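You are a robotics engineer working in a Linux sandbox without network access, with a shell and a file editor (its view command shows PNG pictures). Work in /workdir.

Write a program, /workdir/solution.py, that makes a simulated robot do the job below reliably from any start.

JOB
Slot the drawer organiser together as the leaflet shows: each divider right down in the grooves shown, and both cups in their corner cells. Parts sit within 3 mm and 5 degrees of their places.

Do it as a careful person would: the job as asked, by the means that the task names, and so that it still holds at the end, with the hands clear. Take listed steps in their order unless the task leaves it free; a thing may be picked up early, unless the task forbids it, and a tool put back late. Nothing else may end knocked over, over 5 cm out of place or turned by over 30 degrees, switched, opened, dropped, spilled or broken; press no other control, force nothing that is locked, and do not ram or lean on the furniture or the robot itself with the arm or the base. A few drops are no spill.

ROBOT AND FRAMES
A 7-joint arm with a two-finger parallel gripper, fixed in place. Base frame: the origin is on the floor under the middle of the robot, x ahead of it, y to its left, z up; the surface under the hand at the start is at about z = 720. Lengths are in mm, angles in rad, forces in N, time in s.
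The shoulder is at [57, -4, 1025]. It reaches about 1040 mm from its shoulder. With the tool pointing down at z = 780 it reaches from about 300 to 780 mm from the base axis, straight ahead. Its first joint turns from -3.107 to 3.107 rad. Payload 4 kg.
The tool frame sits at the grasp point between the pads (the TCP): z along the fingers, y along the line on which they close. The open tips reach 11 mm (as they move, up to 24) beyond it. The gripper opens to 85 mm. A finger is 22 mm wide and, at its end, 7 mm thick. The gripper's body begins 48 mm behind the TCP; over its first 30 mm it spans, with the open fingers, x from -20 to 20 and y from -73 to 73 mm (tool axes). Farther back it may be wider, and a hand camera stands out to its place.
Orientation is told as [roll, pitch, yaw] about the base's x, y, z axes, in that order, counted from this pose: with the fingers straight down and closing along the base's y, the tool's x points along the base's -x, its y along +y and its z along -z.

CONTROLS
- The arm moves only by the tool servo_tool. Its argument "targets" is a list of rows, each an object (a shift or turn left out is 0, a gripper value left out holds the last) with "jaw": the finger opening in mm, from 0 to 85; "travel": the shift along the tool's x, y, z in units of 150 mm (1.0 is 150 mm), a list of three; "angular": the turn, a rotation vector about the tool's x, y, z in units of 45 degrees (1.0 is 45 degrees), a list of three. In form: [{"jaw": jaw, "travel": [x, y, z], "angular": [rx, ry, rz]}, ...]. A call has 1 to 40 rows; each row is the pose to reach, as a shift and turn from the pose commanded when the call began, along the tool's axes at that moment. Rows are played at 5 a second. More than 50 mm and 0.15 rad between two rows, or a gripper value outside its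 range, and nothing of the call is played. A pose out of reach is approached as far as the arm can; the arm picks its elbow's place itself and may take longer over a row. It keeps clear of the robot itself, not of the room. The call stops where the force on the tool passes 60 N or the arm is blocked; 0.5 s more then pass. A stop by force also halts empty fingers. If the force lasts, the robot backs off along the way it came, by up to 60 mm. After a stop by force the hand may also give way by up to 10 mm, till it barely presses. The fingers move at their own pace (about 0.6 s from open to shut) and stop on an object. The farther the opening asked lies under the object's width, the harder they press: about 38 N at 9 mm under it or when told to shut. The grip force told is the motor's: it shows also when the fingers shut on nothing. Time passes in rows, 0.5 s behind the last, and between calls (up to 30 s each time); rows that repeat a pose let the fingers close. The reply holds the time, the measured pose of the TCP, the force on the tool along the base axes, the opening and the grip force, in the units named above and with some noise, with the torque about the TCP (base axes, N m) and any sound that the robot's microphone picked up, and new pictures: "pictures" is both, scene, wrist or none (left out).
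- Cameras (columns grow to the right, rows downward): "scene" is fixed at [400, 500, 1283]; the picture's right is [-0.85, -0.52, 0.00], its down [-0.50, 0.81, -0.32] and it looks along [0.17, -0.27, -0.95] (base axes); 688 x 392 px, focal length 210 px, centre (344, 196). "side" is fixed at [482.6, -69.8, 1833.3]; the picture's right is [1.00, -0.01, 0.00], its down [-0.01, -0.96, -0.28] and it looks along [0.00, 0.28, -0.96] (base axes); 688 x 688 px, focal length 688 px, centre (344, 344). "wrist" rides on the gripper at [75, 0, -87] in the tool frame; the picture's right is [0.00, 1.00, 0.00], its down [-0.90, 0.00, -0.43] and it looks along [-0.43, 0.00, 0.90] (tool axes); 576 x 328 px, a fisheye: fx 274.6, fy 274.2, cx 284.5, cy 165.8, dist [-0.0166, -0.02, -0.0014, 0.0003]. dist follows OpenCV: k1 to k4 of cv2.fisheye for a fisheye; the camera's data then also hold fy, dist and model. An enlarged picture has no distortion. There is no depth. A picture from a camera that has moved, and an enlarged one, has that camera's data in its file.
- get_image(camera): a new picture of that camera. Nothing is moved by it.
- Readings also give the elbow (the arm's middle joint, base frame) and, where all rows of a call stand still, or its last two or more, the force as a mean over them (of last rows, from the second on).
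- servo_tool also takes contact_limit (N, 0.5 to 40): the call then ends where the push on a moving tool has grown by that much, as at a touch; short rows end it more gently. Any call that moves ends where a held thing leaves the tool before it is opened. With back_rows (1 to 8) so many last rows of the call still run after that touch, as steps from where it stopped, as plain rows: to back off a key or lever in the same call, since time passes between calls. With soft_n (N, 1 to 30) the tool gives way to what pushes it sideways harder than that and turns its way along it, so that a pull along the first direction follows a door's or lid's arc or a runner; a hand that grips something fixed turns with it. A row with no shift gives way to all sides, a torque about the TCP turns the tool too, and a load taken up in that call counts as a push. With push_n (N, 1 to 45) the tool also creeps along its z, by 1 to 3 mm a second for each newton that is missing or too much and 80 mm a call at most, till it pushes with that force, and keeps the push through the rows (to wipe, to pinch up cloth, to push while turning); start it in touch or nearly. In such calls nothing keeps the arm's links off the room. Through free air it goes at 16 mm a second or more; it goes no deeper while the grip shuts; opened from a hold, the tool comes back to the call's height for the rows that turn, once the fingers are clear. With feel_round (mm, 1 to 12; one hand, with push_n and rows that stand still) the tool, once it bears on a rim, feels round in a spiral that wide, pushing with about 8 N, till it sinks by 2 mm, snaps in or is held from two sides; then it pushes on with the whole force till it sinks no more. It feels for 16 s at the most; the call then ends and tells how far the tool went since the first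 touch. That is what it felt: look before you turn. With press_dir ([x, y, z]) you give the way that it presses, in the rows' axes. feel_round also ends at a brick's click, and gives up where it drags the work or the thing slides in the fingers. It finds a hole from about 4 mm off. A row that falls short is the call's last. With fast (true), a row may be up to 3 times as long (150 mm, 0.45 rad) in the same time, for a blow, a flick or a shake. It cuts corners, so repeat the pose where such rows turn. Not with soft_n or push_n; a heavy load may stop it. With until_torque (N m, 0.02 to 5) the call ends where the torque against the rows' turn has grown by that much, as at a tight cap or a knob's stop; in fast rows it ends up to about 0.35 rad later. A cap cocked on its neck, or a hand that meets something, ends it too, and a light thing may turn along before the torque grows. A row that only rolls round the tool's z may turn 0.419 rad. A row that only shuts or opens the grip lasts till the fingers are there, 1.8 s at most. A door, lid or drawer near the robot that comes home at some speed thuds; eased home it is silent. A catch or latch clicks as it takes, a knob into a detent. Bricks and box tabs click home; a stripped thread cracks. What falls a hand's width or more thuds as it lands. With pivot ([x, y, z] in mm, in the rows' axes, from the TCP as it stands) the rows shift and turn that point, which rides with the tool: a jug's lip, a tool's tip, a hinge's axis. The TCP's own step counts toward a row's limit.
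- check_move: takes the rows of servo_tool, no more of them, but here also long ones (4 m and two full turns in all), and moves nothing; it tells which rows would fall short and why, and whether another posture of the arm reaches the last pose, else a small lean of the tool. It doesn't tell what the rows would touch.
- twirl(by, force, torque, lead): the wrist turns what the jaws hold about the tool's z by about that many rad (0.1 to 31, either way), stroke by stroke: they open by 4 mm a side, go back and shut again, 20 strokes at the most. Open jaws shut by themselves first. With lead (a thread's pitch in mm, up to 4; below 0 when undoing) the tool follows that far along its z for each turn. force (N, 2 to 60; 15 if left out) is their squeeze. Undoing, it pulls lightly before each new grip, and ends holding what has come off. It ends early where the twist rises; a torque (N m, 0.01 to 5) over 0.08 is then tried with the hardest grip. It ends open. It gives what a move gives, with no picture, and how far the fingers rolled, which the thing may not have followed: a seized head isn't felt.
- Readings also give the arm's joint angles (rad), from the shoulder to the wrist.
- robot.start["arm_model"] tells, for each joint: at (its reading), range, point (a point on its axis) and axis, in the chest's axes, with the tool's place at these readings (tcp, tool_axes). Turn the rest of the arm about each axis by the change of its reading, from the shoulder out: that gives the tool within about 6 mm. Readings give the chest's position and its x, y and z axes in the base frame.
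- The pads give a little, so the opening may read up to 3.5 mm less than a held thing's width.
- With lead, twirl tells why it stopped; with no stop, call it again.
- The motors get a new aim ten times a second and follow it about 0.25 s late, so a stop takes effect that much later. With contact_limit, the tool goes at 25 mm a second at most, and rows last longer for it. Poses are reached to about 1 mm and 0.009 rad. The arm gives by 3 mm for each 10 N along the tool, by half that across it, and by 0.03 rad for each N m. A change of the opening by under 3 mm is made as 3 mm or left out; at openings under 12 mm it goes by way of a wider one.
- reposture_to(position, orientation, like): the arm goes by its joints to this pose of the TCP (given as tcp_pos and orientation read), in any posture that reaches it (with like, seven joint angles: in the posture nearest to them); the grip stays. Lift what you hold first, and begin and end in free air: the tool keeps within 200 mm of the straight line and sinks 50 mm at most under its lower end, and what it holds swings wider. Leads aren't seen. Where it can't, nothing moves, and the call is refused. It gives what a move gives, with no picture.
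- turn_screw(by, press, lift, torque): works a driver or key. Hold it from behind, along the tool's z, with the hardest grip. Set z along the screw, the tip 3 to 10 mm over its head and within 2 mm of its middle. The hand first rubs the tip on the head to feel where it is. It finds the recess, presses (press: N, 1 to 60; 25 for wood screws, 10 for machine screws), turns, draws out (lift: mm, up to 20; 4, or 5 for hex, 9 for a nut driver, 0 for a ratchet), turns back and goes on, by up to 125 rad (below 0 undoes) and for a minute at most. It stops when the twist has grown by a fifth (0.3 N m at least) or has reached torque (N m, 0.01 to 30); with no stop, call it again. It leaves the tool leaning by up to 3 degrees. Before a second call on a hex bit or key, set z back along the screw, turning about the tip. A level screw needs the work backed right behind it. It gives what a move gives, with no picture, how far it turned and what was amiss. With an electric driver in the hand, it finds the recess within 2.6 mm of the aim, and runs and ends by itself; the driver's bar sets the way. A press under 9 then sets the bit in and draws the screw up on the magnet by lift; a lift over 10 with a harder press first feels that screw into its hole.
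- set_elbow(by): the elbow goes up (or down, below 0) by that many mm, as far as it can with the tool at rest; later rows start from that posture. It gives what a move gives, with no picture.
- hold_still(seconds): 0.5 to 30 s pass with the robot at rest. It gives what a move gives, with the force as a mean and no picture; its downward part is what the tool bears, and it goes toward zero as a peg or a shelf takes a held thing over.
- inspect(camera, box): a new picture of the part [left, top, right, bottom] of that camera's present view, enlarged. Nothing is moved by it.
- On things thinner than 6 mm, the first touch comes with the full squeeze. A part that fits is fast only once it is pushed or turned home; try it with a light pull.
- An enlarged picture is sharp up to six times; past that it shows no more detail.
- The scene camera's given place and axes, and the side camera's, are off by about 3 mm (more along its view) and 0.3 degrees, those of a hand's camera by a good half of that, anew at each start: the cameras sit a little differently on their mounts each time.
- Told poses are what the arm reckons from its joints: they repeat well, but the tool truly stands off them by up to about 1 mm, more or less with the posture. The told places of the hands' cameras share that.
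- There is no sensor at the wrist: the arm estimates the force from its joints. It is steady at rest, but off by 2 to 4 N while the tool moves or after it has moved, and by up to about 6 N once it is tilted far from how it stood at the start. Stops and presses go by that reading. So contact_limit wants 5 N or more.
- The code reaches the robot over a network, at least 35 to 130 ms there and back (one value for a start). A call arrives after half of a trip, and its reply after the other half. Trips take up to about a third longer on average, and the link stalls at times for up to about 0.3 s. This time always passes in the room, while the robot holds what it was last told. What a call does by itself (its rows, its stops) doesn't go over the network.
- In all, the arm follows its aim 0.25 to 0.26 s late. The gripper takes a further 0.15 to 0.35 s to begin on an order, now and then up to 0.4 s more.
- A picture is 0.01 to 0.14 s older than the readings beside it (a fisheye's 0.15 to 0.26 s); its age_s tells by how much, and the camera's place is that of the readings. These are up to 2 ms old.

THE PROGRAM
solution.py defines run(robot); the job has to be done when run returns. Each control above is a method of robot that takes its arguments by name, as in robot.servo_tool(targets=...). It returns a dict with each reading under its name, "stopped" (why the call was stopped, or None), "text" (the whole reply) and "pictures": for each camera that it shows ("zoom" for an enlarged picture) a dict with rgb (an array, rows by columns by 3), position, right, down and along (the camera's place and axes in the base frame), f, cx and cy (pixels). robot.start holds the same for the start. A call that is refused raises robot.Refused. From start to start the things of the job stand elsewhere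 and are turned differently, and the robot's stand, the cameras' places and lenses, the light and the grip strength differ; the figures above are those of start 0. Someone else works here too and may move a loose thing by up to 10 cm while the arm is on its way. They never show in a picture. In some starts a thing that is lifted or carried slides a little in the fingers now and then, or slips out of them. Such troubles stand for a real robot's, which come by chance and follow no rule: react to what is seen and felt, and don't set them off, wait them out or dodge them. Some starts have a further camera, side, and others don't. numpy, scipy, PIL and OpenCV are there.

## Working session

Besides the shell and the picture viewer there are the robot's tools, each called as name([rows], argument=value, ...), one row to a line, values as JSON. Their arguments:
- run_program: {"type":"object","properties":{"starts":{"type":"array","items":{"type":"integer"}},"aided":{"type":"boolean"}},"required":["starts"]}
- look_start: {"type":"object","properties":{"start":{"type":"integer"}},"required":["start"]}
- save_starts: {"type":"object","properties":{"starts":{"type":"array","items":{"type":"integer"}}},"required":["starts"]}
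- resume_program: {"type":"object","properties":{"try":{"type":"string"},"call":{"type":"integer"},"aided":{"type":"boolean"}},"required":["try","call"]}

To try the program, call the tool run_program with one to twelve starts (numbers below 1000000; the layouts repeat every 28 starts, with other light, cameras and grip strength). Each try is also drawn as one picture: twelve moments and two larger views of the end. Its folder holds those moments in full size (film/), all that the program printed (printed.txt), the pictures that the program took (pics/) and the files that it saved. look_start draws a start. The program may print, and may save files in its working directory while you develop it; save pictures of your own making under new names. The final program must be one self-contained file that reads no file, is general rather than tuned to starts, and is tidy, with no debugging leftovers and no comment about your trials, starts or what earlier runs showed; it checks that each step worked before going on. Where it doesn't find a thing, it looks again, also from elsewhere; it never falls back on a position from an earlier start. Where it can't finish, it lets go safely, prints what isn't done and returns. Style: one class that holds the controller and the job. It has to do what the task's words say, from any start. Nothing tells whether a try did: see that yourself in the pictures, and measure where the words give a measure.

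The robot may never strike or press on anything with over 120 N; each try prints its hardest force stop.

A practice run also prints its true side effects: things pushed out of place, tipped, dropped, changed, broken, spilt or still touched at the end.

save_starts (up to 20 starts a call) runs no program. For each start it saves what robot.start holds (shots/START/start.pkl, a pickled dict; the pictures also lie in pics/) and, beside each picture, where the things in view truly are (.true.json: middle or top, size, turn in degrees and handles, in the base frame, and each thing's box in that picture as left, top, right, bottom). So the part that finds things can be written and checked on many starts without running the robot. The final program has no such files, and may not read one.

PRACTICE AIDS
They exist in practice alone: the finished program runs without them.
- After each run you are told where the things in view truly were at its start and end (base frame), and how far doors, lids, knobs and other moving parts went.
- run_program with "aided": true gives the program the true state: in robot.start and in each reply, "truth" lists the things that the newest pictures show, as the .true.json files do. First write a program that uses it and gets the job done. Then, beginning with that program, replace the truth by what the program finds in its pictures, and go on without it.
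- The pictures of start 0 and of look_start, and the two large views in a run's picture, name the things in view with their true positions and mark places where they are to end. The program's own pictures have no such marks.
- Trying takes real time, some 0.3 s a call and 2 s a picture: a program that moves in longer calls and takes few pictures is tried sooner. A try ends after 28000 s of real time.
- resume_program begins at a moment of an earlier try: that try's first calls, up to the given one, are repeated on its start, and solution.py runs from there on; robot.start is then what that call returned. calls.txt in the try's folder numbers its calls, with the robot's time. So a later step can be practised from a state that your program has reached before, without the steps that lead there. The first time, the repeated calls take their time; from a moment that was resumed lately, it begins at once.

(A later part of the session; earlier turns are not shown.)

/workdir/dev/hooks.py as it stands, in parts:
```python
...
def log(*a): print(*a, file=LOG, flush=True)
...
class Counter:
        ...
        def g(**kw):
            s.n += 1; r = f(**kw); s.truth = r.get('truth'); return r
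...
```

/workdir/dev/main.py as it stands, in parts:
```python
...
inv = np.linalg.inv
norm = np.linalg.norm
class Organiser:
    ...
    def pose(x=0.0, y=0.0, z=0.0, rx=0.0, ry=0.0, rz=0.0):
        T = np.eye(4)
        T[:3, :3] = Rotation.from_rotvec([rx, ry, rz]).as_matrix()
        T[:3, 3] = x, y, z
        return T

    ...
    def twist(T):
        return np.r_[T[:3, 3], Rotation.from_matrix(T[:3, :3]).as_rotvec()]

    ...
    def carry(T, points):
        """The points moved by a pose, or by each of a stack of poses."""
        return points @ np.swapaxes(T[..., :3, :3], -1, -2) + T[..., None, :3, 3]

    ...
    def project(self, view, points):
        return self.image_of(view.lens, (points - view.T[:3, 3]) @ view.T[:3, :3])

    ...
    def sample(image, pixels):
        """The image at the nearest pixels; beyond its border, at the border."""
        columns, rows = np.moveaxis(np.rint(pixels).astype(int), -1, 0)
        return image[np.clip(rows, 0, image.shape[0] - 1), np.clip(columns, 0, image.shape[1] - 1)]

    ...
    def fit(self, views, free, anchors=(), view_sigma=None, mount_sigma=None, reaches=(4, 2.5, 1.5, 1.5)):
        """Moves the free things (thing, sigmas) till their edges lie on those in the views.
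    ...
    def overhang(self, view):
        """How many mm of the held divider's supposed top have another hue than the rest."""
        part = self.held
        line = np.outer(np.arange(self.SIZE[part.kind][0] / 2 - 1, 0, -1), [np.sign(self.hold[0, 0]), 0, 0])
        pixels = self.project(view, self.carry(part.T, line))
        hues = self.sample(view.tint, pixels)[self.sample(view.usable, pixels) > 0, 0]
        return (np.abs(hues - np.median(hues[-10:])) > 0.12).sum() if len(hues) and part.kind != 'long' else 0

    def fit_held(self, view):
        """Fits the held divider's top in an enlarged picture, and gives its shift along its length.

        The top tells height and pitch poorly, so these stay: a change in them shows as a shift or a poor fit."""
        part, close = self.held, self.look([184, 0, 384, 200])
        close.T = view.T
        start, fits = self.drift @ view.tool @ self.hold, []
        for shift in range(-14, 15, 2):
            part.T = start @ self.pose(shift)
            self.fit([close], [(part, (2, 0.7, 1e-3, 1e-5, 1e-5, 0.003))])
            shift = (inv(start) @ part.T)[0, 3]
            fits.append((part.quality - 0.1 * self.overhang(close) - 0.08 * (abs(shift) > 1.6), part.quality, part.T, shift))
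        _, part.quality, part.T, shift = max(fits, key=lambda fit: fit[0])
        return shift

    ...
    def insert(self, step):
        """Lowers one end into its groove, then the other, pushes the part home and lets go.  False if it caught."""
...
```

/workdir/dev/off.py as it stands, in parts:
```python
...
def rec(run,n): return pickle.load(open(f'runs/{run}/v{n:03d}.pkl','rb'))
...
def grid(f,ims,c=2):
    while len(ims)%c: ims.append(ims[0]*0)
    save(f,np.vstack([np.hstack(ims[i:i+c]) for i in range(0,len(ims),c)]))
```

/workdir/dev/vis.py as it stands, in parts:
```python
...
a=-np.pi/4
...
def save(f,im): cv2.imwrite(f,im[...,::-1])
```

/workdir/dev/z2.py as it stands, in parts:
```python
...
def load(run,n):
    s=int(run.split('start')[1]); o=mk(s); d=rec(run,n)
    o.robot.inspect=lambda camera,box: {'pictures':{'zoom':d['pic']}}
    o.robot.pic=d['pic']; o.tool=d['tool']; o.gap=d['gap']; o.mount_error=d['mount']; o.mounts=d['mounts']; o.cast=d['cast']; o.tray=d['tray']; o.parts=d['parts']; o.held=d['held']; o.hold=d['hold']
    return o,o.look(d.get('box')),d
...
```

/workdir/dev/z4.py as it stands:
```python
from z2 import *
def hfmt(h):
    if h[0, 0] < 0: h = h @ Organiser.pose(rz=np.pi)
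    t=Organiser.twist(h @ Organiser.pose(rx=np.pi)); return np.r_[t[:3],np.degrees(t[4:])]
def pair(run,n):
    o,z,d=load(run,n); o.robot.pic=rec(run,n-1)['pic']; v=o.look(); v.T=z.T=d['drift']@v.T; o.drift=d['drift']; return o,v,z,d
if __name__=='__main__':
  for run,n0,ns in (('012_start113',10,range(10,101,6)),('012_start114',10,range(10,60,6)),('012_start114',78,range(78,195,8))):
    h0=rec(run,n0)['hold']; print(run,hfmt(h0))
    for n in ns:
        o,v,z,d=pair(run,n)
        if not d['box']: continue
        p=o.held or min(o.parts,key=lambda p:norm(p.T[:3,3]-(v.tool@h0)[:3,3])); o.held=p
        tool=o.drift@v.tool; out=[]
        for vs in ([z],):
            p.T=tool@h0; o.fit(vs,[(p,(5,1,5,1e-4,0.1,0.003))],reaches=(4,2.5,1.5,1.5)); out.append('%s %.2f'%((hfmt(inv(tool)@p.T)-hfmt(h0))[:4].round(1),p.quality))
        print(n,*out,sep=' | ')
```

```bash
cd /workdir; grep -n -A48 "^pick ('cup'" runs/016_start146/log.txt | head -62 | cut -c1-190; echo; grep -n -A16 "^pick ('cross', 112" runs/016_start152/log.txt | cut -c1-190;  grep -n "fit_held\|regripped" runs/016_start152/log.txt | tail -n +7 | cut -c1-100 | awk '{printf "%s | ", $0}' | sed 's/  */ /g; s/fit_held//g'
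```

```text
191:pick ('cup', 143.1, 66, 0) call 205
192-  view 62 call 207 tool [-379.5 79.2 68.6 | -0.4 0.3 -108.32] trayq 0.75/657 drift [-0.9 -0.7 -0.2 | 0.0 -0.1 0.04]
193-    refine cup True q 0.93/314 col 0.95 [-381.6 77.5 8.5 | -0.2 0.1 -108.45] 
194-    play 209 13 {'contact_limit': 10} stop: None F [-0.8, 0.2, -3.2] gap 82.5 err [-0.3 0.8 -0.8 | 0.3 -0.1 -0.09] q 
195-    play 211 6 {} stop: None F [0.3, -2.1, -2.4] gap 51.7 err [-0.3 0.5 1.4 | -0.1 -0.1 0.00] q [ 1.2  1.   0.3  1.1 -0.3  1.1 -0.5]
196-  picked True 51.7 [0.1 0.0 10.2 | -0.0 -0.3 0.00]
197-insert ('cup', 143.1, 66, 0) call 211
198-    play 213 29 {} stop: stopped in row 12: the held thing left t F [0.4, -0.7, -2.8] gap 42.4 err [0.4 -327.5 -6.9 | 1.5 4.8 11.36] q [ 0.9  0.9  0.3  1.1 -0.2  1.3 -0. ]
199-STOP 213 stopped in row 12: the held thing left the tool; the commanded pose is now the measured one
200-NOINSERT ('cup', 143.1, 66) view 62 call 213
201-FORGET cup [-183.7 75.8 91.6 | -2.9 -1.6 -101.37] view 62 call 213
202:pick ('cup', 143.1, 66, 0) call 213
203-  view 63 call 215 tool [438.5 75.5 41.1 | 38.8 52.4 -97.40] trayq 0.62/93 drift [0.0 0.0 0.0 | -0.0 0.0 -0.00]
204-    refine cup True q 0.74/314 col 0.95 [428.5 92.1 -1.5 | -11.1 12.6 -98.31] 
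205-    play 216 2 {} stop: None F [-0.6, -0.4, -0.3] gap 82.5 err [0.3 -0.1 -1.7 | 0.2 0.1 -0.09] q [-0.4  1.5 -0.4  0.5 -0.7  0.9  1.3]
206-    play 217 13 {'contact_limit': 10} stop: None F [1.0, 0.7, -0.1] gap 82.5 err [-0.2 -0.1 -1.2 | 0.2 -0.0 -0.12] q 
207-  picked True 51.7 [18.0 0.0 10.7 | -0.0 -60.0 0.00]
208-setdown 219
209-    play 222 45 {} stop: None F [-2.6, -2.1, -2.3] gap 51.7 err [1.4 -1.3 1.0 | -0.1 -0.0 0.21] q [ 1.3  1.2 -0.7  1.9 -1.6 -1.7  0.1]
210-  view 64 call 223 tool [-357.5 -110.9 24.8 | 69.2 28.6 -120.04] trayq 0.68/1196 drift [-0.7 -0.0 -0.5 | 0.0 -0.0 0.09]
211-    refine cup True q 0.67/211 col 0.93 [-345.8 -98.5 36.1 | 1.7 -2.8 -136.00] [19.0 -0.6 9.6 | -2.8 -59.5 -0.65]
212-    hold True change [0.5 -0.6 1.4 | 2.7 0.5 -0.82] now [19.0 -0.6 9.6 | -2.8 -59.5 -0.65]
213-    play 225 4 {'contact_limit': 8} stop: None F [0.0, -0.1, 1.0] gap 51.7 err [0.9 -0.7 -1.1 | 0.1 0.3 -0.24] q 
214:pick ('cup', 143.1, 66, 0) call 227
215-  view 65 call 231 tool [-346.4 -98.8 67.4 | -0.0 -0.5 -44.60] trayq 0.66/522 drift [-0.5 -0.3 -0.0 | -0.0 -0.0 0.04]
216-    refine cup True q 0.95/314 col 0.95 [-345.2 -100.5 8.1 | -0.3 0.1 -132.73] 
217-    play 233 13 {'contact_limit': 10} stop: None F [-1.1, 0.0, -0.3] gap 82.5 err [-0.4 -0.4 0.2 | -0.2 0.3 0.42] q 
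218-  picked True 51.7 [0.3 0.0 8.9 | -0.2 -0.2 90.00]
219-insert ('cup', 143.1, 66, 0) call 235
220-    play 238 29 {} stop: None F [0.2, -1.3, -1.6] gap 51.7 err [-43.5 -125.9 10.4 | -1.8 -1.2 -11.42] q [-0.1  1.5 -2.   1.1 -1.6 -1.9  3.1]
221-  view 66 call 239 tool [24.1 23.7 99.9 | -4.6 4.5 -78.38] trayq 0.95/795 drift [-1.1 0.1 -0.6 | 0.0 -0.1 0.04]
222-    refine cup True q 0.93/261 col 0.93 [23.5 22.1 92.0 | -9.0 -0.1 -167.90] [-0.3 -0.1 8.6 | 0.2 -0.1 89.63]
223-    hold True change [0.1 0.6 0.4 | -0.4 -0.1 0.37] now [-0.3 -0.1 8.6 | 0.2 -0.1 89.63]
224-    play 241 10 {} stop: None F [1.2, -1.3, -2.4] gap 51.7 err [-44.0 -124.1 -14.8 | -1.7 -0.8 -10.80] q [-0.   1.6 -2.1  1.1 -1.4 -2.   3.1]
225-  view 67 call 242 tool [29.0 24.7 101.2 | -4.6 4.4 -79.38] trayq 0.92/782 drift [-1.0 -0.2 -0.2 | 0.0 -0.1 0.06]
226-    refine cup True q 0.93/261 col 0.93 [28.2 23.2 92.9 | -9.1 -0.3 -168.90] [-0.3 -0.1 8.6 | 0.2 -0.2 89.62]
227-    hold True change [-0.0 -0.0 0.0 | 0.1 -0.1 0.01] now [-0.3 -0.1 8.6 | 0.2 -0.2 89.62]
228-    play 243 10 {} stop: None F [0.4, -1.6, -1.7] gap 51.7 err [-42.9 -118.1 -15.5 | -1.7 -0.8 -9.89] q [-0.1  1.5 -2.   1.1 -1.5 -2.   3.1]
229-  view 68 call 244 tool [35.5 25.7 101.0 | -4.6 4.4 -80.36] trayq 0.91/784 drift [-0.9 -0.1 -0.6 | 0.0 -0.1 0.04]
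230-    refine cup True q 0.94/261 col 0.93 [34.7 24.4 93.2 | -9.0 -0.3 -169.86] [-0.3 -0.1 8.5 | 0.1 -0.1 89.61]
231-    hold True change [0.0 -0.0 0.0 | 0.0 0.0 0.01] now [-0.3 -0.1 8.5 | 0.1 -0.1 89.61]
232-    play 245 10 {} stop: None F [0.5, -2.0, -2.0] gap 51.7 err [-42.5 -116.7 -15.6 | -1.7 -0.8 -9.45] q [-0.1  1.5 -2.   1.1 -1.5 -2.   3.1]
233-  view 69 call 246 tool [36.7 26.0 100.8 | -4.6 4.4 -80.85] trayq 0.90/783 drift [-1.0 -0.2 -0.2 | 0.0 -0.1 -0.00]
234-    refine cup True q 0.92/261 col 0.93 [35.8 24.6 92.5 | -9.1 -0.3 -170.29] [-0.3 -0.0 8.5 | 0.2 -0.2 89.60]
235-    hold True change [-0.0 -0.0 0.0 | -0.0 -0.0 0.00] now [-0.3 -0.0 8.5 | 0.2 -0.2 89.60]
236-    play 247 10 {} stop: None F [0.3, -1.5, -2.2] gap 51.7 err [-42.6 -115.0 -15.2 | -1.7 -0.7 -9.51] q [-0.1  1.5 -2.   1.1 -1.5 -1.9  3.1]
237-  view 70 call 248 tool [38.6 25.9 100.5 | -4.6 4.4 -80.84] trayq 0.92/786 drift [-0.9 -0.1 -0.6 | 0.0 -0.1 0.06]
238-    refine cup True q 0.94/261 col 0.93 [37.8 24.6 92.7 | -9.1 -0.2 -170.36] [-0.3 -0.0 8.5 | 0.2 -0.2 89.62]
239-    hold True change [0.0 -0.0 0.0 | 0.0 -0.0 -0.01] now [-0.3 -0.0 8.5 | 0.2 -0.2 89.62]
240-NOINSERT ('cup', 143.1, 66) view 70 call 248
241-insert ('cup', 143.1, 66, 0) call 248
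242-    play 249 8 {} stop: None F [1.2, -1.1, -2.1] gap 51.7 err [-42.8 -109.7 7.0 | -1.7 -0.7 -8.92] q [-0.1  1.5 -2.   1.1 -1.5 -1.9  3.1]
243-  view 71 call 250 tool [40.4 25.6 100.2 | -4.5 4.4 -81.35] trayq 0.89/788 drift [-1.1 0.0 -0.3 | 0.0 -0.1 0.04]
244-    refine cup True q 0.94/261 col 0.93 [39.8 24.1 92.1 | -9.0 -0.2 -170.84] [-0.3 -0.1 8.5 | 0.2 -0.1 89.60]
245-    hold True change [0.0 0.0 -0.0 | -0.0 0.0 0.02] now [-0.3 -0.1 8.5 | 0.2 -0.1 89.60]
246-    play 251 9 {} stop: None F [1.0, -0.8, -1.6] gap 51.7 err [-43.4 -110.3 -15.0 | -1.5 -1.0 -8.40] q [-0.1  1.5 -2.   1.  -1.5 -1.9  3.1]
247-  view 72 call 252 tool [42.9 25.6 99.3 | -5.1 4.4 -81.83] trayq 0.90/794 drift [-1.2 -0.2 -0.4 | 0.0 -0.1 0.08]
248-    refine cup True q 0.91/261 col 0.93 [42.0 24.0 91.3 | -9.5 -0.8 -171.32] [-0.3 -0.1 8.5 | 0.1 -0.1 89.59]
249-    hold True change [-0.0 -0.0 -0.0 | 0.0 0.0 0.01] now [-0.3 -0.1 8.5 | 0.1 -0.1 89.59]
250-    play 254 9 {} stop: None F [-0.4, -0.3, -1.3] gap 51.7 err [-43.4 -107.5 -16.1 | -1.4 -1.0 -7.86] q [-0.1  1.5 -1.9  1.  -1.6 -1.9  3.1]
251-  view 73 call 255 tool [46.1 25.2 100.0 | -5.0 4.5 -82.36] trayq 0.86/799 drift [-1.2 -0.3 0.2 | 0.0 -0.1 0.03]
252-    refine cup True q 0.90/261 col 0.93 [45.0 23.6 91.4 | -9.6 -0.7 -171.80] [-0.3 -0.0 8.5 | 0.2 -0.2 89.59]

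67:pick ('cross', 112.1, 0, 1.5707963267948966) call 78
68-  view 26 call 80 tool [-226.7 12.4 38.7 | 0.1 0.1 -90.16] trayq 0.80/624 drift [-0.3 -1.5 -0.4 | 0.0 -0.0 0.02]
69-    refine cross True q 0.93/310 col 0.91 [-228.8 -0.7 -5.2 | 0.3 0.1 89.89] 
70-    play 82 11 {'contact_limit': 10} stop: None F [-0.3, 0.3, -0.3] gap 20.8 err [0.6 -0.4 -0.1 | -0.2 -0.1 0.02] q 
71-  picked True 7.9 [-12.6 0.0 3.1 | -0.0 0.1 -0.00]
72-insert ('cross', 112.1, 0, 1.5707963267948966) call 84
73-  view 27 call 87 tool [113.3 14.7 74.7 | -2.8 -2.6 -90.04] trayq 0.89/812 drift [-0.1 -0.7 0.1 | 0.0 -0.0 0.00]
74-    fit_held 28 q 0.86 shift -0.1
75-    hold True change [-0.1 -1.0 0.0 | 0.0 -0.0 0.03] now [-12.7 1.0 3.1 | -0.0 0.1 -0.03]
76-  view 29 call 90 tool [111.5 14.8 52.7 | -2.7 -2.6 -90.03] trayq 0.89/684 drift [-0.4 -1.0 0.4 | 0.0 -0.0 -0.02]
77-    fit_held 30 q 0.97 shift 2.5
78-    hold False change [0.0 0.0 0.0 | 0.0 0.0 -0.00] now [-12.7 1.0 3.1 | -0.0 0.1 -0.03]
79-SLID 30 cross (np.float64(0.97), np.float64(2.5))
80-NOINSERT ('cross', 112.1, 0) view 30 call 91
81-REGRIP ('cross', 112.1, 0) call 91 [-12.7 1.0 3.1 | -0.0 0.1 -0.03]
82-  view 31 call 94 tool [176.9 12.7 89.0 | 0.3 0.2 -89.93] trayq 0.74/681 drift [-0.1 -0.4 -0.2 | 0.0 -0.0 -0.03]
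83-    play 96 14 {'contact_limit': 8} stop: stopped in row 12: the force on the tool F [-0.6, 0.8, -0.6] gap 7.9 err [0.1 0.3 -11.4 | 0.3 0.1 -0.14] q 
74:  28 q 0.86 shift -0.1 | 77:  30 q 0.97 shift 2.5 | 85:  33 q 0.73 shift -2.3 | 86: regripped [-15.3 0.9 2.9 | -0.0 0.4 -0.01] | 89:  35 q 0.85 shift -2.2 | 97:  38 q 0.78 shift -0.3 | 98: regripped [-13.0 1.1 3.2 | -0.0 -0.4 0.04] | 101:  40 q 0.74 shift -3.2 | 109:  43 q 0.83 shift -2.5 | 111:  45 q 0.77 shift -3.4 | 113:  47 q 0.76 shift -1.2 | 114: regripped [-13.7 0.9 3.7 | 0.0 0.2 0.08] | 117:  49 q 0.95 shift 6.6 | 125:  52 q 0.77 shift 10.0 | 127:  54 q 0.67 shift -4.8 | 129:  56 q 0.88 shift -3.5 | 130: regripped [-16.4 1.1 3.5 | 0.0 0.3 0.13] | 133:  58 q 0.44 shift -9.6 | 141:  61 q 0.81 shift -3.1 | 143:  63 q 0.97 shift 12.0 | 145:  65 q 0.80 shift -8.1 | 146: regripped [-20.2 0.9 2.9 | 0.0 0.1 0.07] | 149:  67 q 0.98 shift -0.1 | 152:  69 q 0.95 shift 0.3 | 167:  72 q 0.55 shift -7.2 | 169:  74 q 0.83 shift -0.1 | 170: regripped [-12.7 1.1 3.4 | 0.0 0.1 0.04] | 173:  76 q 0.93 shift -0.0 | 176:  78 q 0.72 shift -3.2 | 184:  81 q 0.80 shift -8.5 | 186:  83 q 0.71 shift -6.7 | 188:  85 q 0.61 shift -6.3 | 189: regripped [-19.2 0.9 3.1 | 0.0 0.2 0.03] | 192:  87 q 0.55 shift -10.5 | 
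```

```bash
cd /workdir; cat dev/z1.py; python dev/z1.py 016_start152 28 30 33 35 38 40 43 45
```

```text
from off import *
run=sys.argv[1]; ims=[]
for n in map(int,sys.argv[2:]):
    d=rec(run,n); ims.append(np.asarray(d['pic']['rgb'])[:, 150:430])
grid('v/a.png',ims,len(ims))
```

View /workdir/v/a.png

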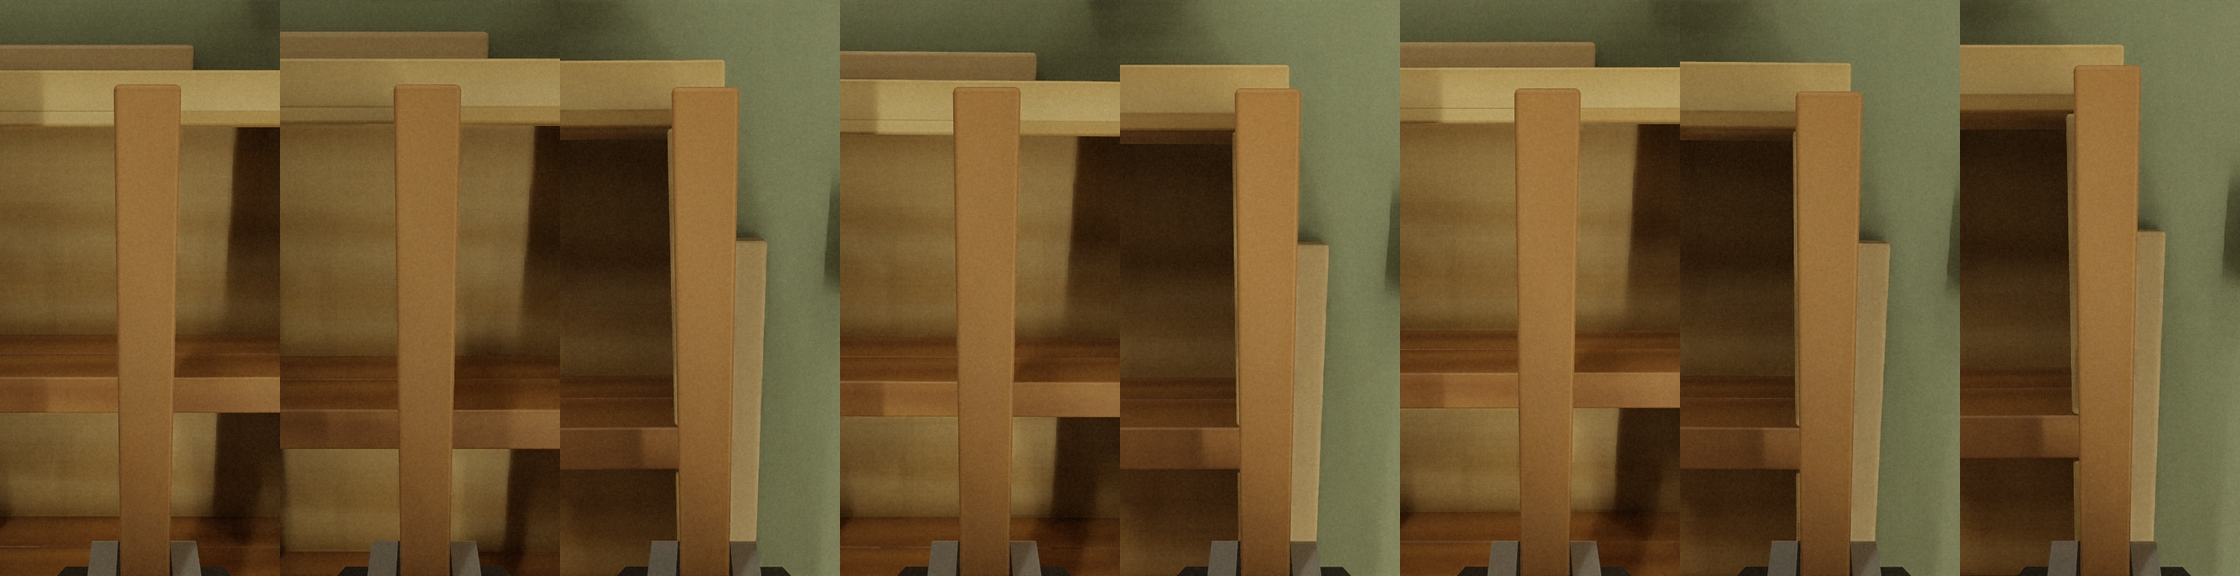

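```bash
cd /workdir; export OMP_NUM_THREADS=1 OPENBLAS_NUM_THREADS=1; cat > dev/z8.py <<'E'
from z4 import *
run=sys.argv[1]
for n in map(int,sys.argv[2:]):
    o,v,z,d=pair(run,n); p=o.held; tool=o.drift@v.tool; b=tool@o.hold; out=[]
    for sh in range(-6,7,2):
        p.T=b@o.pose(sh); o.fit([z],[(p,(2,0.7,1e-3,1e-5,1e-5,0.003))]); c=o.twist(inv(b)@p.T)[0]*np.sign(o.hold[0,0])
        out.append('%.0f%+.1f!%d'%(p.quality*100,c,o.overhang(z)))
    print(n,np.sign(o.hold[0,0]),*out)
    p.T=b; line=np.outer(np.arange(100,20,-4),[np.sign(o.hold[0,0]),0,0]); print(o.sample(z.tint,o.project(z,o.carry(p.T,line)))[:,0])
E
python dev/z8.py 016_start152 28 30 33 35
```

```text
28 1.0 62-5.8!13 64-4.5!1 68-3.4!1 86-0.1!2 86+1.3!3 83+3.8!5 65+6.3!8
[0.01 0.2  0.3  0.29 0.3  0.31 0.3  0.32 0.32 0.32 0.33 0.33 0.33 0.36 0.37 0.4  0.4  0.4  0.43 0.46]
30 1.0 61-6.2!5 81-3.3!1 72-3.1!6 91-0.0!8 97+2.5!3 92+5.2!15 92+5.2!15
[0.23 0.19 0.31 0.3  0.3  0.3  0.3  0.31 0.3  0.31 0.34 0.36 0.33 0.38 0.36 0.37 0.39 0.41 0.45 0.42]
33 1.0 68-6.7!3 71-4.2!7 73-2.3!2 83+0.0!4 70+2.7!5 52+3.9!8 49+5.7!10
[-0.02  0.22  0.31  0.29  0.3   0.31  0.3   0.32  0.29  0.3   0.3   0.32  0.35  0.36  0.37  0.38  0.39  0.42  0.43  0.42]
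35 1.0 39-6.1!0 74-3.8!1 85-2.2!0 74-1.0!0 93+2.3!6 68+4.2!3 90+5.7!3
[0.23 0.32 0.31 0.29 0.3  0.31 0.3  0.29 0.32 0.32 0.34 0.32 0.37 0.37 0.39 0.37 0.42 0.44 0.46 0.46]
```

```bash
cd /workdir; export OMP_NUM_THREADS=1 OPENBLAS_NUM_THREADS=1; cat > dev/z9.py <<'E'
from z4 import *
rows=[]
for run in sorted(glob.glob('runs/01[456]_*')):
    run=run[5:]
    if hash(run[-1]) and int(run[-1])%2!=int(sys.argv[1]): continue
    N=len(glob.glob(f'runs/{run}/v*.pkl'))
    for n in range(8,N+1):
        d=rec(run,n)
        if not d['box'] or d['held'].kind=='long': continue
        o,v,z,d=pair(run,n); p=o.held; tool=o.drift@v.tool; b=tool@o.hold
        L,W,_=o.SIZE[p.kind]; e=np.sign(o.hold[0,0])
        xs=L/2+np.arange(-20,20,0.1); ys=np.arange(-W/2-3,W/2+3.01,0.1)
        P=np.stack([*np.meshgrid(xs*e,ys),np.zeros((len(ys),len(xs)))],-1); q=o.project(z,o.carry(b,P.reshape(-1,3))).reshape(len(ys),len(xs),2).astype(np.float32)
        im=cv2.remap(z.sharp,q[...,0],q[...,1],cv2.INTER_LINEAR); us=cv2.remap(z.usable,q[...,0],q[...,1],cv2.INTER_NEAREST)
        rows.append((run,n,p.kind,im.astype(np.float16),us))
pickle.dump(rows,open(f'/tmp/strips{sys.argv[1]}.pkl','wb'))
E
(python dev/z9.py 0 & python dev/z9.py 1; wait); python - <<'E'
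import pickle,numpy as np,cv2,sys
sys.path.insert(0,'dev'); from vis import save
R=pickle.load(open('/tmp/strips0.pkl','rb'))+pickle.load(open('/tmp/strips1.pkl','rb')); print(len(R))
rng=np.random.default_rng(0); ims=[]
for i in rng.choice(len(R),45,replace=False):
    im=R[i][3].astype(np.uint8).copy(); im[R[i][4]==0]//=2; im=cv2.resize(im,(300,90),interpolation=cv2.INTER_AREA); im[:8,150]=255; ims.append(im)
save('v/a.png',np.vstack([np.hstack(ims[i:i+5]) for i in range(0,45,5)]))
E
```

```text
446
```

View /workdir/v/a.png

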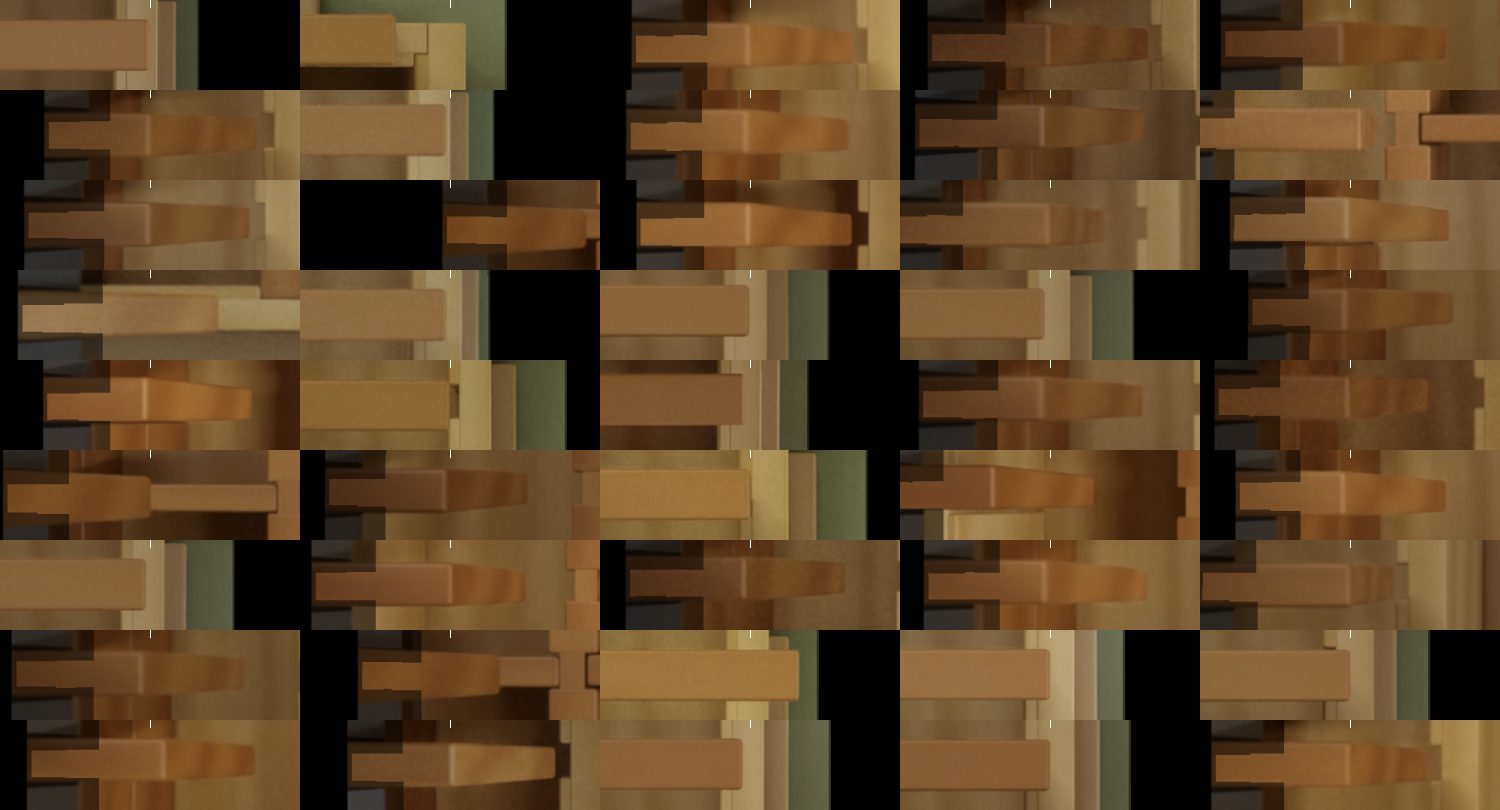

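```bash
cd /workdir; cat > dev/z10.py <<'E'
import pickle,numpy as np,cv2,sys
from scipy.ndimage import gaussian_filter1d as g
np.set_printoptions(suppress=True,precision=3,linewidth=200)
R=pickle.load(open('/tmp/strips0.pkl','rb'))+pickle.load(open('/tmp/strips1.pkl','rb'))
xs=np.arange(-20,20,0.1)
for kind in ('cross','short'):
  A=[];out=[]
  for run,n,k,im,us in R:
    if k!=kind: continue
    H=len(im); P=np.log(im[H//2-15:H//2+16].astype(float).mean(0)+10)
    D=g(P,1.5,axis=0,order=1)-g(P,6,axis=0,order=1); S=np.linalg.norm(D,axis=1)*100
    ok=cv2.erode((im[H//2].astype(float).sum(1)>10).astype(np.uint8)[None],np.ones((1,31)))[0]>0; S=S*ok
    inner=S[xs<-3].max(); at=S[abs(xs)<2].max(); first=np.argmax(S>float(sys.argv[1])); e=xs[first+S[first:first+10].argmax()]
    A.append((inner,at)); 
    if abs(e)>1.6: out.append('%s:%d %.1f'%(run[2]+run[-3:],n,e))
  A=np.array(A); print(kind,len(A),'inner',np.percentile(A[:,0],(10,50,75,85,90)),'at',np.percentile(A[:,1],(5,10,15,25,50,90))); print(len(out),*out,sep=' | ')
E
python dev/z10.py 0.6
```

```text
cross 129 inner [0.237 0.451 0.722 0.77  0.796] at [ 0.58   3.764  4.546  5.726  8.051 13.905]
53 | 4122:22 -1.9 | 4122:28 -1.7 | 4134:22 -19.9 | 4134:24 -13.4 | 4134:28 -16.5 | 5114:22 -16.3 | 5114:24 -16.8 | 5114:28 -5.6 | 5114:30 -18.5 | 5134:22 -18.0 | 5134:24 -13.8 | 5134:28 -16.3 | 6146:30 -1.7 | 6152:22 -18.8 | 6152:24 -14.0 | 6152:28 -17.6 | 6152:30 -19.0 | 6152:33 -14.9 | 6152:40 -16.5 | 6152:43 -6.2 | 6152:45 2.0 | 6152:47 -16.8 | 6152:49 -17.9 | 6152:52 -16.6 | 6152:54 -12.8 | 6152:56 -15.5 | 6152:58 -19.8 | 6152:61 -11.7 | 6152:63 -6.0 | 6152:65 -8.7 | 6152:67 -11.0 | 6152:69 -15.4 | 6152:72 -10.8 | 6152:76 -14.6 | 6152:81 -3.5 | 6152:83 -4.4 | 6152:85 -9.5 | 6152:87 -16.2 | 4121:26 -19.5 | 4121:28 -17.2 |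 4121:32 -13.5 | 4121:34 -19.5 | 4123:22 -18.2 | 4123:24 -12.6 | 4123:28 -11.4 | 4123:30 -16.5 | 5123:22 -17.5 | 5123:24 -13.1 | 5123:28 -11.6 | 5123:30 -16.2 | 6143:30 -1.8 | 6149:22 -1.7 | 6153:28 -1.7
short 317 inner [0.678 1.079 1.291 1.506 1.801] at [ 0.512  0.758  4.977  6.19   7.254 10.353]
297 | 4118:34 -12.6 | 4118:36 -12.4 | 4118:40 -12.2 | 4118:42 -11.8 | 4118:52 -13.5 | 4118:54 -12.8 | 4118:58 -15.2 | 4118:60 -14.7 | 4122:34 -14.1 | 4122:36 -13.1 | 4122:40 -14.0 | 4122:42 -13.3 | 4122:46 -13.1 | 4122:48 -13.0 | 4122:52 -13.3 | 4122:54 -12.6 | 4122:58 -14.0 | 4122:60 -12.6 | 4122:62 -12.6 | 4122:64 -8.0 | 4122:68 -8.7 | 4122:70 -10.2 | 4122:72 -9.1 | 4122:74 -2.7 | 4122:76 -10.9 | 4122:78 -13.6 | 4122:80 -14.2 | 4122:82 -18.2 | 4122:84 -5.0 | 4122:86 -7.6 | 4122:88 -18.3 | 4122:90 -16.2 | 4122:92 -19.7 | 4122:94 -19.7 | 4122:96 -14.6 | 4122:98 -15.7 | 4122:100 -12.5 | 4122:102 -11.9 | 4122:104 -13.9 | 4122:106 -11.9 | 4128:43 -14.6 | 4128:45 -14.4 | 4128:49 -15.7 | 4128:51 -19.5 | 4128:53 -19.7 | 4128:55 -15.5 | 4128:57 -14.0 | 4128:61 -15.1 | 4128:63 -15.2 | 4128:67 -15.4 | 4128:69 -16.6 | 4128:73 -15.3 | 4128:75 -15.0 | 4134:34 -18.2 | 4134:36 -18.9 | 4134:40 -16.2 | 4134:42 -16.2 | 4134:44 -16.2 | 4134:46 -17.1 | 4134:48 -19.7 | 4134:50 -17.1 | 4134:52 -17.4 | 4134:56 -17.6 | 4134:58 -18.2 | 4134:62 -17.2 | 4134:64 -16.8 | 4134:68 -16.8 | 4134:70 -16.4 | 4134:72 -16.5 | 4134:74 -16.0 | 4134:76 -18.4 | 4134:78 -18.1 | 4134:80 -12.6 | 4134:82 -14.4 | 4134:84 -13.5 | 4134:86 -11.4 | 4134:90 -8.1 | 4134:92 -8.1 | 4134:94 -9.6 | 4134:96 -10.0 | 4134:98 -11.6 | 5114:34 -12.3 | 5114:36 -13.4 | 5114:40 -13.3 | 5114:42 -12.5 | 5114:46 -16.7 | 5114:48 -16.6 | 5114:52 -14.1 | 5114:54 -13.4 | 5114:58 -14.2 | 5114:60 -14.1 | 5122:34 -13.9 | 5122:36 -13.3 | 5122:40 -14.0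 | 5122:42 -13.5 | 5122:46 -13.9 | 5122:48 -12.7 | 5122:52 -13.3 | 5122:54 -12.4 | 5122:58 -13.5 | 5122:60 -12.8 | 5134:34 -18.2 | 5134:36 -19.7 | 5134:40 -15.5 | 5134:42 -15.4 | 5134:46 -19.8 | 5134:48 -19.8 | 5134:53 -16.2 | 5134:55 -16.2 | 5134:59 -16.5 | 5134:61 -16.3 | 5142:34 -12.3 | 5142:36 -11.9 | 5142:40 -12.8 | 5142:42 -12.5 | 5142:46 -15.1 | 5142:48 -14.8 | 5142:52 -12.8 | 5142:54 -12.7 | 5142:58 -12.5 | 5142:60 -11.9 | 6144:41 2.2 | 6144:43 2.2 | 6144:47 -16.3 | 6144:49 -15.4 | 6144:59 -16.0 | 6144:61 -15.7 | 6144:65 -15.8 | 6144:67 -14.9 | 6146:34 -13.9 | 6146:36 -13.1 | 6146:40 -13.9 | 6146:42 -13.1 | 6146:52 -13.3 | 6146:54 -12.6 | 6146:58 -17.1 | 6146:60 -17.1 | 6148:34 -13.0 | 6148:36 -12.8 | 6148:40 -12.3 | 6148:42 -12.0 | 6148:46 -12.8 | 6148:48 -13.1 | 6148:52 -13.1 | 6148:54 -12.5 | 6148:58 -12.7 | 6148:60 -11.8 | 6150:34 -15.1 | 6150:36 -14.8 | 6150:40 -15.4 | 6150:42 -14.9 | 6150:46 -15.2 | 6150:48 -14.4 | 6150:52 -15.9 | 6150:54 -15.0 | 6150:58 -15.4 | 6150:60 -14.8 | 6154:34 -15.1 | 6154:36 -14.4 | 6154:40 -16.1 | 6154:42 -15.2 | 6154:48 -19.3 | 6154:53 -18.3 | 6154:59 -16.3 | 6154:61 -15.7 | 6154:65 -15.6 | 6154:67 -15.1 | 4121:38 -13.1 | 4121:40 -12.3 | 4121:44 -10.9 | 4121:46 -11.4 | 4121:50 -11.7 | 4121:52 -11.2 | 4121:56 -12.1 | 4121:58 -11.2 | 4121:62 -11.3 | 4121:64 -13.6 | 4121:66 -11.4 | 4121:68 -11.4 | 4123:34 -14.9 | 4123:36 -15.9 | 4123:40 -15.2 | 4123:42 -13.9 | 4123:46 -15.3 | 4123:48 -15.2 | 4123:52 -17.3 | 4123:54 -19.0 | 4123:58 -17.2 | 4123:60 -18.9 | 4123:62 -6.5 | 4123:64 -18.4 | 4123:66 -18.6 | 4123:68 -9.3 | 4123:70 -19.0 | 4123:72 -8.1 | 4123:74 -8.8 | 4123:76 -17.2 | 4123:78 -19.5 | 4123:80 -18.3 | 4123:82 -19.5 | 4123:84 -18.6 | 5123:34 -14.7 | 5123:36 -15.4 | 5123:40 -15.1 | 5123:42 -14.8 | 5123:46 -14.5 | 5123:48 -14.9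 | 5123:52 -12.6 | 5123:54 -12.6 | 5123:58 -17.5 | 5123:60 -17.4 | 5141:34 -17.0 | 5141:36 -16.0 | 5141:39 -16.7 | 5141:41 -16.9 | 5141:43 -16.2 | 5141:47 -17.0 | 5141:49 -16.2 | 5141:53 -16.2 | 5141:55 -15.3 | 5141:59 -16.5 | 5141:61 -15.8 | 5141:66 -15.8 | 5141:68 -14.9 | 6143:41 -16.2 | 6143:43 -15.4 | 6143:47 -16.6 | 6143:49 -15.9 | 6143:59 -17.2 | 6143:61 -15.9 | 6143:65 -16.2 | 6143:67 -16.0 | 6145:41 -15.0 | 6145:43 -14.5 | 6145:47 -14.5 | 6145:49 -13.8 | 6145:53 -17.6 | 6145:55 -17.1 | 6145:59 -15.0 | 6145:61 -13.4 | 6145:65 -15.5 | 6145:67 -15.0 | 6147:34 -14.3 | 6147:36 -13.7 | 6147:40 -12.8 | 6147:42 -12.4 | 6147:46 -16.1 | 6147:48 -16.2 | 6147:51 -16.1 | 6147:53 -16.1 | 6147:55 -16.5 | 6147:59 -13.8 | 6147:61 -13.5 | 6147:65 -14.3 | 6147:68 -13.5 | 6147:70 -14.2 | 6147:72 -14.1 | 6147:74 -8.1 | 6147:77 -14.3 | 6147:79 -13.9 | 6147:81 -14.1 | 6147:83 -8.7 | 6147:86 -13.7 | 6147:88 -13.6 | 6147:90 -11.6 | 6147:93 -13.3 | 6147:95 -14.0 | 6147:97 -13.8 | 6149:34 -12.7 | 6149:36 -11.9 | 6149:40 -12.2 | 6149:42 -11.6 | 6149:46 -12.4 | 6149:48 -11.9 | 6149:52 -12.6 | 6149:54 -12.3 | 6149:58 -12.4 | 6149:60 -12.9 | 6151:39 -15.7 | 6151:41 -14.6 | 6151:45 -14.9 | 6151:47 -14.9 | 6151:51 -15.4 | 6151:53 -14.6 | 6151:57 -16.7 | 6151:63 -19.9 | 6151:65 -19.9 | 6153:34 -12.8 | 6153:36 -12.6 | 6153:40 -12.7 | 6153:42 -12.5 | 6153:46 -12.0 | 6153:48 -12.2 | 6153:52 -12.4 | 6153:54 -11.5 | 6153:58 -12.6 | 6153:60 -12.0
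```

```bash
cd /workdir; python dev/z10.py 2.2 | cut -c1-900; python dev/z10.py 3.2 | cut -c1-900
```

```text
cross 129 inner [0.237 0.451 0.722 0.77  0.796] at [ 0.58   3.764  4.546  5.726  8.051 13.905]
14 | 6152:35 2.3 | 6152:45 2.2 | 6152:47 5.4 | 6152:49 6.5 | 6152:52 5.8 | 6152:54 -4.4 | 6152:58 4.1 | 6152:63 4.3 | 6152:65 -4.1 | 6152:72 -7.1 | 6152:83 -19.6 | 6152:85 -19.2 | 6152:87 -19.8 | 6143:30 -1.8
short 317 inner [0.678 1.079 1.291 1.506 1.801] at [ 0.512  0.758  4.977  6.19   7.254 10.353]
60 | 4122:62 5.1 | 4122:64 9.7 | 4122:66 18.1 | 4122:68 8.9 | 4122:70 7.2 | 4122:72 8.3 | 4122:74 14.7 | 4122:76 6.6 | 4122:78 3.8 | 4122:80 3.8 | 4122:84 13.2 | 4122:86 10.7 | 4122:90 -11.9 | 4122:92 -19.7 | 4122:94 -19.7 | 4122:96 2.9 | 4122:98 1.7 | 4122:100 4.5 | 4122:102 5.1 | 4122:104 3.1 | 4122:106 4.5 | 4128:49 8.7 | 4128:51 4.5 | 4128:67 1.8 | 4134:44 9.0 | 4134:46 13.4 | 4134:48 5.4 | 4134:72 -6.6 | 4134:74 1.9 | 4134:78 -17.1 | 4134:80 -11.2 | 4134:82 -13.0 | 4134:84 -13.5 | 4134:86 -11.4 | 4134:90 -8.1 | 4134:92 -8.1 | 4134:94 -9.6 | 4134:96 -10.0 | 4134:98 -11.6 | 5114:36 -13.4 | 5114:46 -16.7 | 6144:41 2.2 | 6144:43 2.2 | 4123:56 1.7 | 4123:62 -5.0 | 4123:68 -5.0 | 4123:72 2.3 | 4123:74 -3.9 | 4123:78 -4.2 | 6145:59 2.1 | 6147:65 2.3 | 6147:70 -14.2 | 6147:74 -8.0 | 6147:79 -12.9 | 6147:83 -8.0 | 6147:88 -12.9 | 6147:90 -11.3 | 6147:93 -13.3 | 6147:97 16.8 | 6151:63 -19.9
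cross 129 inner [0.237 0.451 0.722 0.77  0.796] at [ 0.58   3.764  4.546  5.726  8.051 13.905]
14 | 6152:35 2.9 | 6152:45 2.2 | 6152:47 5.4 | 6152:49 6.5 | 6152:52 5.8 | 6152:54 -4.4 | 6152:58 4.1 | 6152:63 4.4 | 6152:65 -4.1 | 6152:72 -3.2 | 6152:83 -19.6 | 6152:85 -19.2 | 6152:87 -19.8 | 6143:30 -1.8
short 317 inner [0.678 1.079 1.291 1.506 1.801] at [ 0.512  0.758  4.977  6.19   7.254 10.353]
58 | 4122:62 5.1 | 4122:64 9.7 | 4122:66 18.1 | 4122:68 8.9 | 4122:70 7.2 | 4122:72 8.3 | 4122:74 14.7 | 4122:76 6.6 | 4122:78 3.8 | 4122:80 3.8 | 4122:84 13.2 | 4122:86 10.7 | 4122:90 -11.9 | 4122:92 -19.7 | 4122:94 -19.7 | 4122:96 2.9 | 4122:98 1.7 | 4122:100 4.5 | 4122:102 5.1 | 4122:104 3.1 | 4122:106 4.5 | 4128:49 8.7 | 4128:51 4.5 | 4128:67 1.8 | 4134:44 9.0 | 4134:46 13.4 | 4134:48 5.4 | 4134:72 -6.6 | 4134:74 1.9 | 4134:78 -17.1 | 4134:80 -11.2 | 4134:82 -13.0 | 4134:84 -13.5 | 4134:86 -11.4 | 4134:90 -8.1 | 4134:92 -8.1 | 4134:94 -9.6 | 4134:96 10.7 | 4134:98 -11.6 | 6144:41 2.2 | 6144:43 2.2 | 4123:56 1.7 | 4123:62 -5.0 | 4123:68 -5.0 | 4123:72 2.3 | 4123:74 -3.9 | 4123:78 -4.2 | 6145:59 2.1 | 6147:65 2.3 | 6147:70 -14.2 | 6147:74 -8.0 | 6147:79 -12.9 | 6147:83 -8.0 | 6147:88 -12.9 | 6147:90 -11.3 | 6147:93 -13.3 | 6147:97 16.8 | 6151:63 -19.9
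```

```bash
cd /workdir; cat > dev/z1.py <<'E'
from off import *
run=sys.argv[1]; ims=[]
for n in map(int,sys.argv[2:]):
    d=rec(run,n); im=cv2.resize(np.asarray(d['pic']['rgb'])[:, 170:410],None,fx=.7,fy=.7,interpolation=cv2.INTER_AREA); cv2.putText(im,str(n),(3,14),0,.5,(255,255,255)); ims.append(im)
grid('v/a.png',ims,min(len(ims),8))
E
python dev/z1.py 016_start147 63 65 68 70 72 74 77 79 81 83 86 88 90 93 95 97; grep  "fit_held\|regripped" runs/016_start147/log.txt | tail -n 22 | cut -c1-100 | awk '{printf "%s | ", $0}' | sed 's/  */ /g; s/fit_held//g'
```

```text
  61 q 1.00 shift 0.0 |  65 q 1.00 shift 1.7 |  68 q 0.61 shift 13.7 |  70 q 0.92 shift -14.1 |  72 q 0.62 shift 8.6 | regripped [8.4 -0.1 3.5 | 0.0 -0.2 -0.02] |  74 q 0.87 shift -7.3 |  77 q 0.58 shift 13.9 |  79 q 0.96 shift -12.8 |  81 q 0.60 shift 7.5 | regripped [7.7 -0.2 3.0 | 0.0 -0.3 -0.02] |  83 q 1.00 shift -7.4 |  86 q 0.59 shift 12.2 |  88 q 0.66 shift -1.5 | regripped [-1.6 -0.3 3.3 | 0.0 -0.3 -0.01] |  90 q 1.00 shift -10.7 |  93 q 1.00 shift -15.1 |  95 q 0.49 shift -15.4 |  97 q 0.88 shift 17.0 | regripped [17.0 0.8 2.9 | -0.0 -0.1 0.02] |  99 q 1.00 shift 0.4 |  101 q 1.00 shift 0.0 | Traceback (most recent call last):
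  File "/workdir/dev/z1.py", line 5, in <module>
    grid('v/a.png',ims,min(len(ims),8))
    ~~~~^^^^^^^^^^^^^^^^^^^^^^^^^^^^^^^
  File "/workdir/dev/off.py", line 32, in grid
    save(f,np.vstack([np.hstack(ims[i:i+c]) for i in range(0,len(ims),c)]))
                      ~~~~~~~~~^^^^^^^^^^^^
    return _nx.concatenate(arrs, 1, dtype=dtype, casting=casting)
           ~~~~~~~~~~~~~~~^^^^^^^^^^^^^^^^^^^^^^^^^^^^^^^^^^^^^^^
ValueError: all the input array dimensions except for the concatenation axis must match exactly, but along dimension 0, the array at index 0 has size 230 and the array at index 1 has size 403
```

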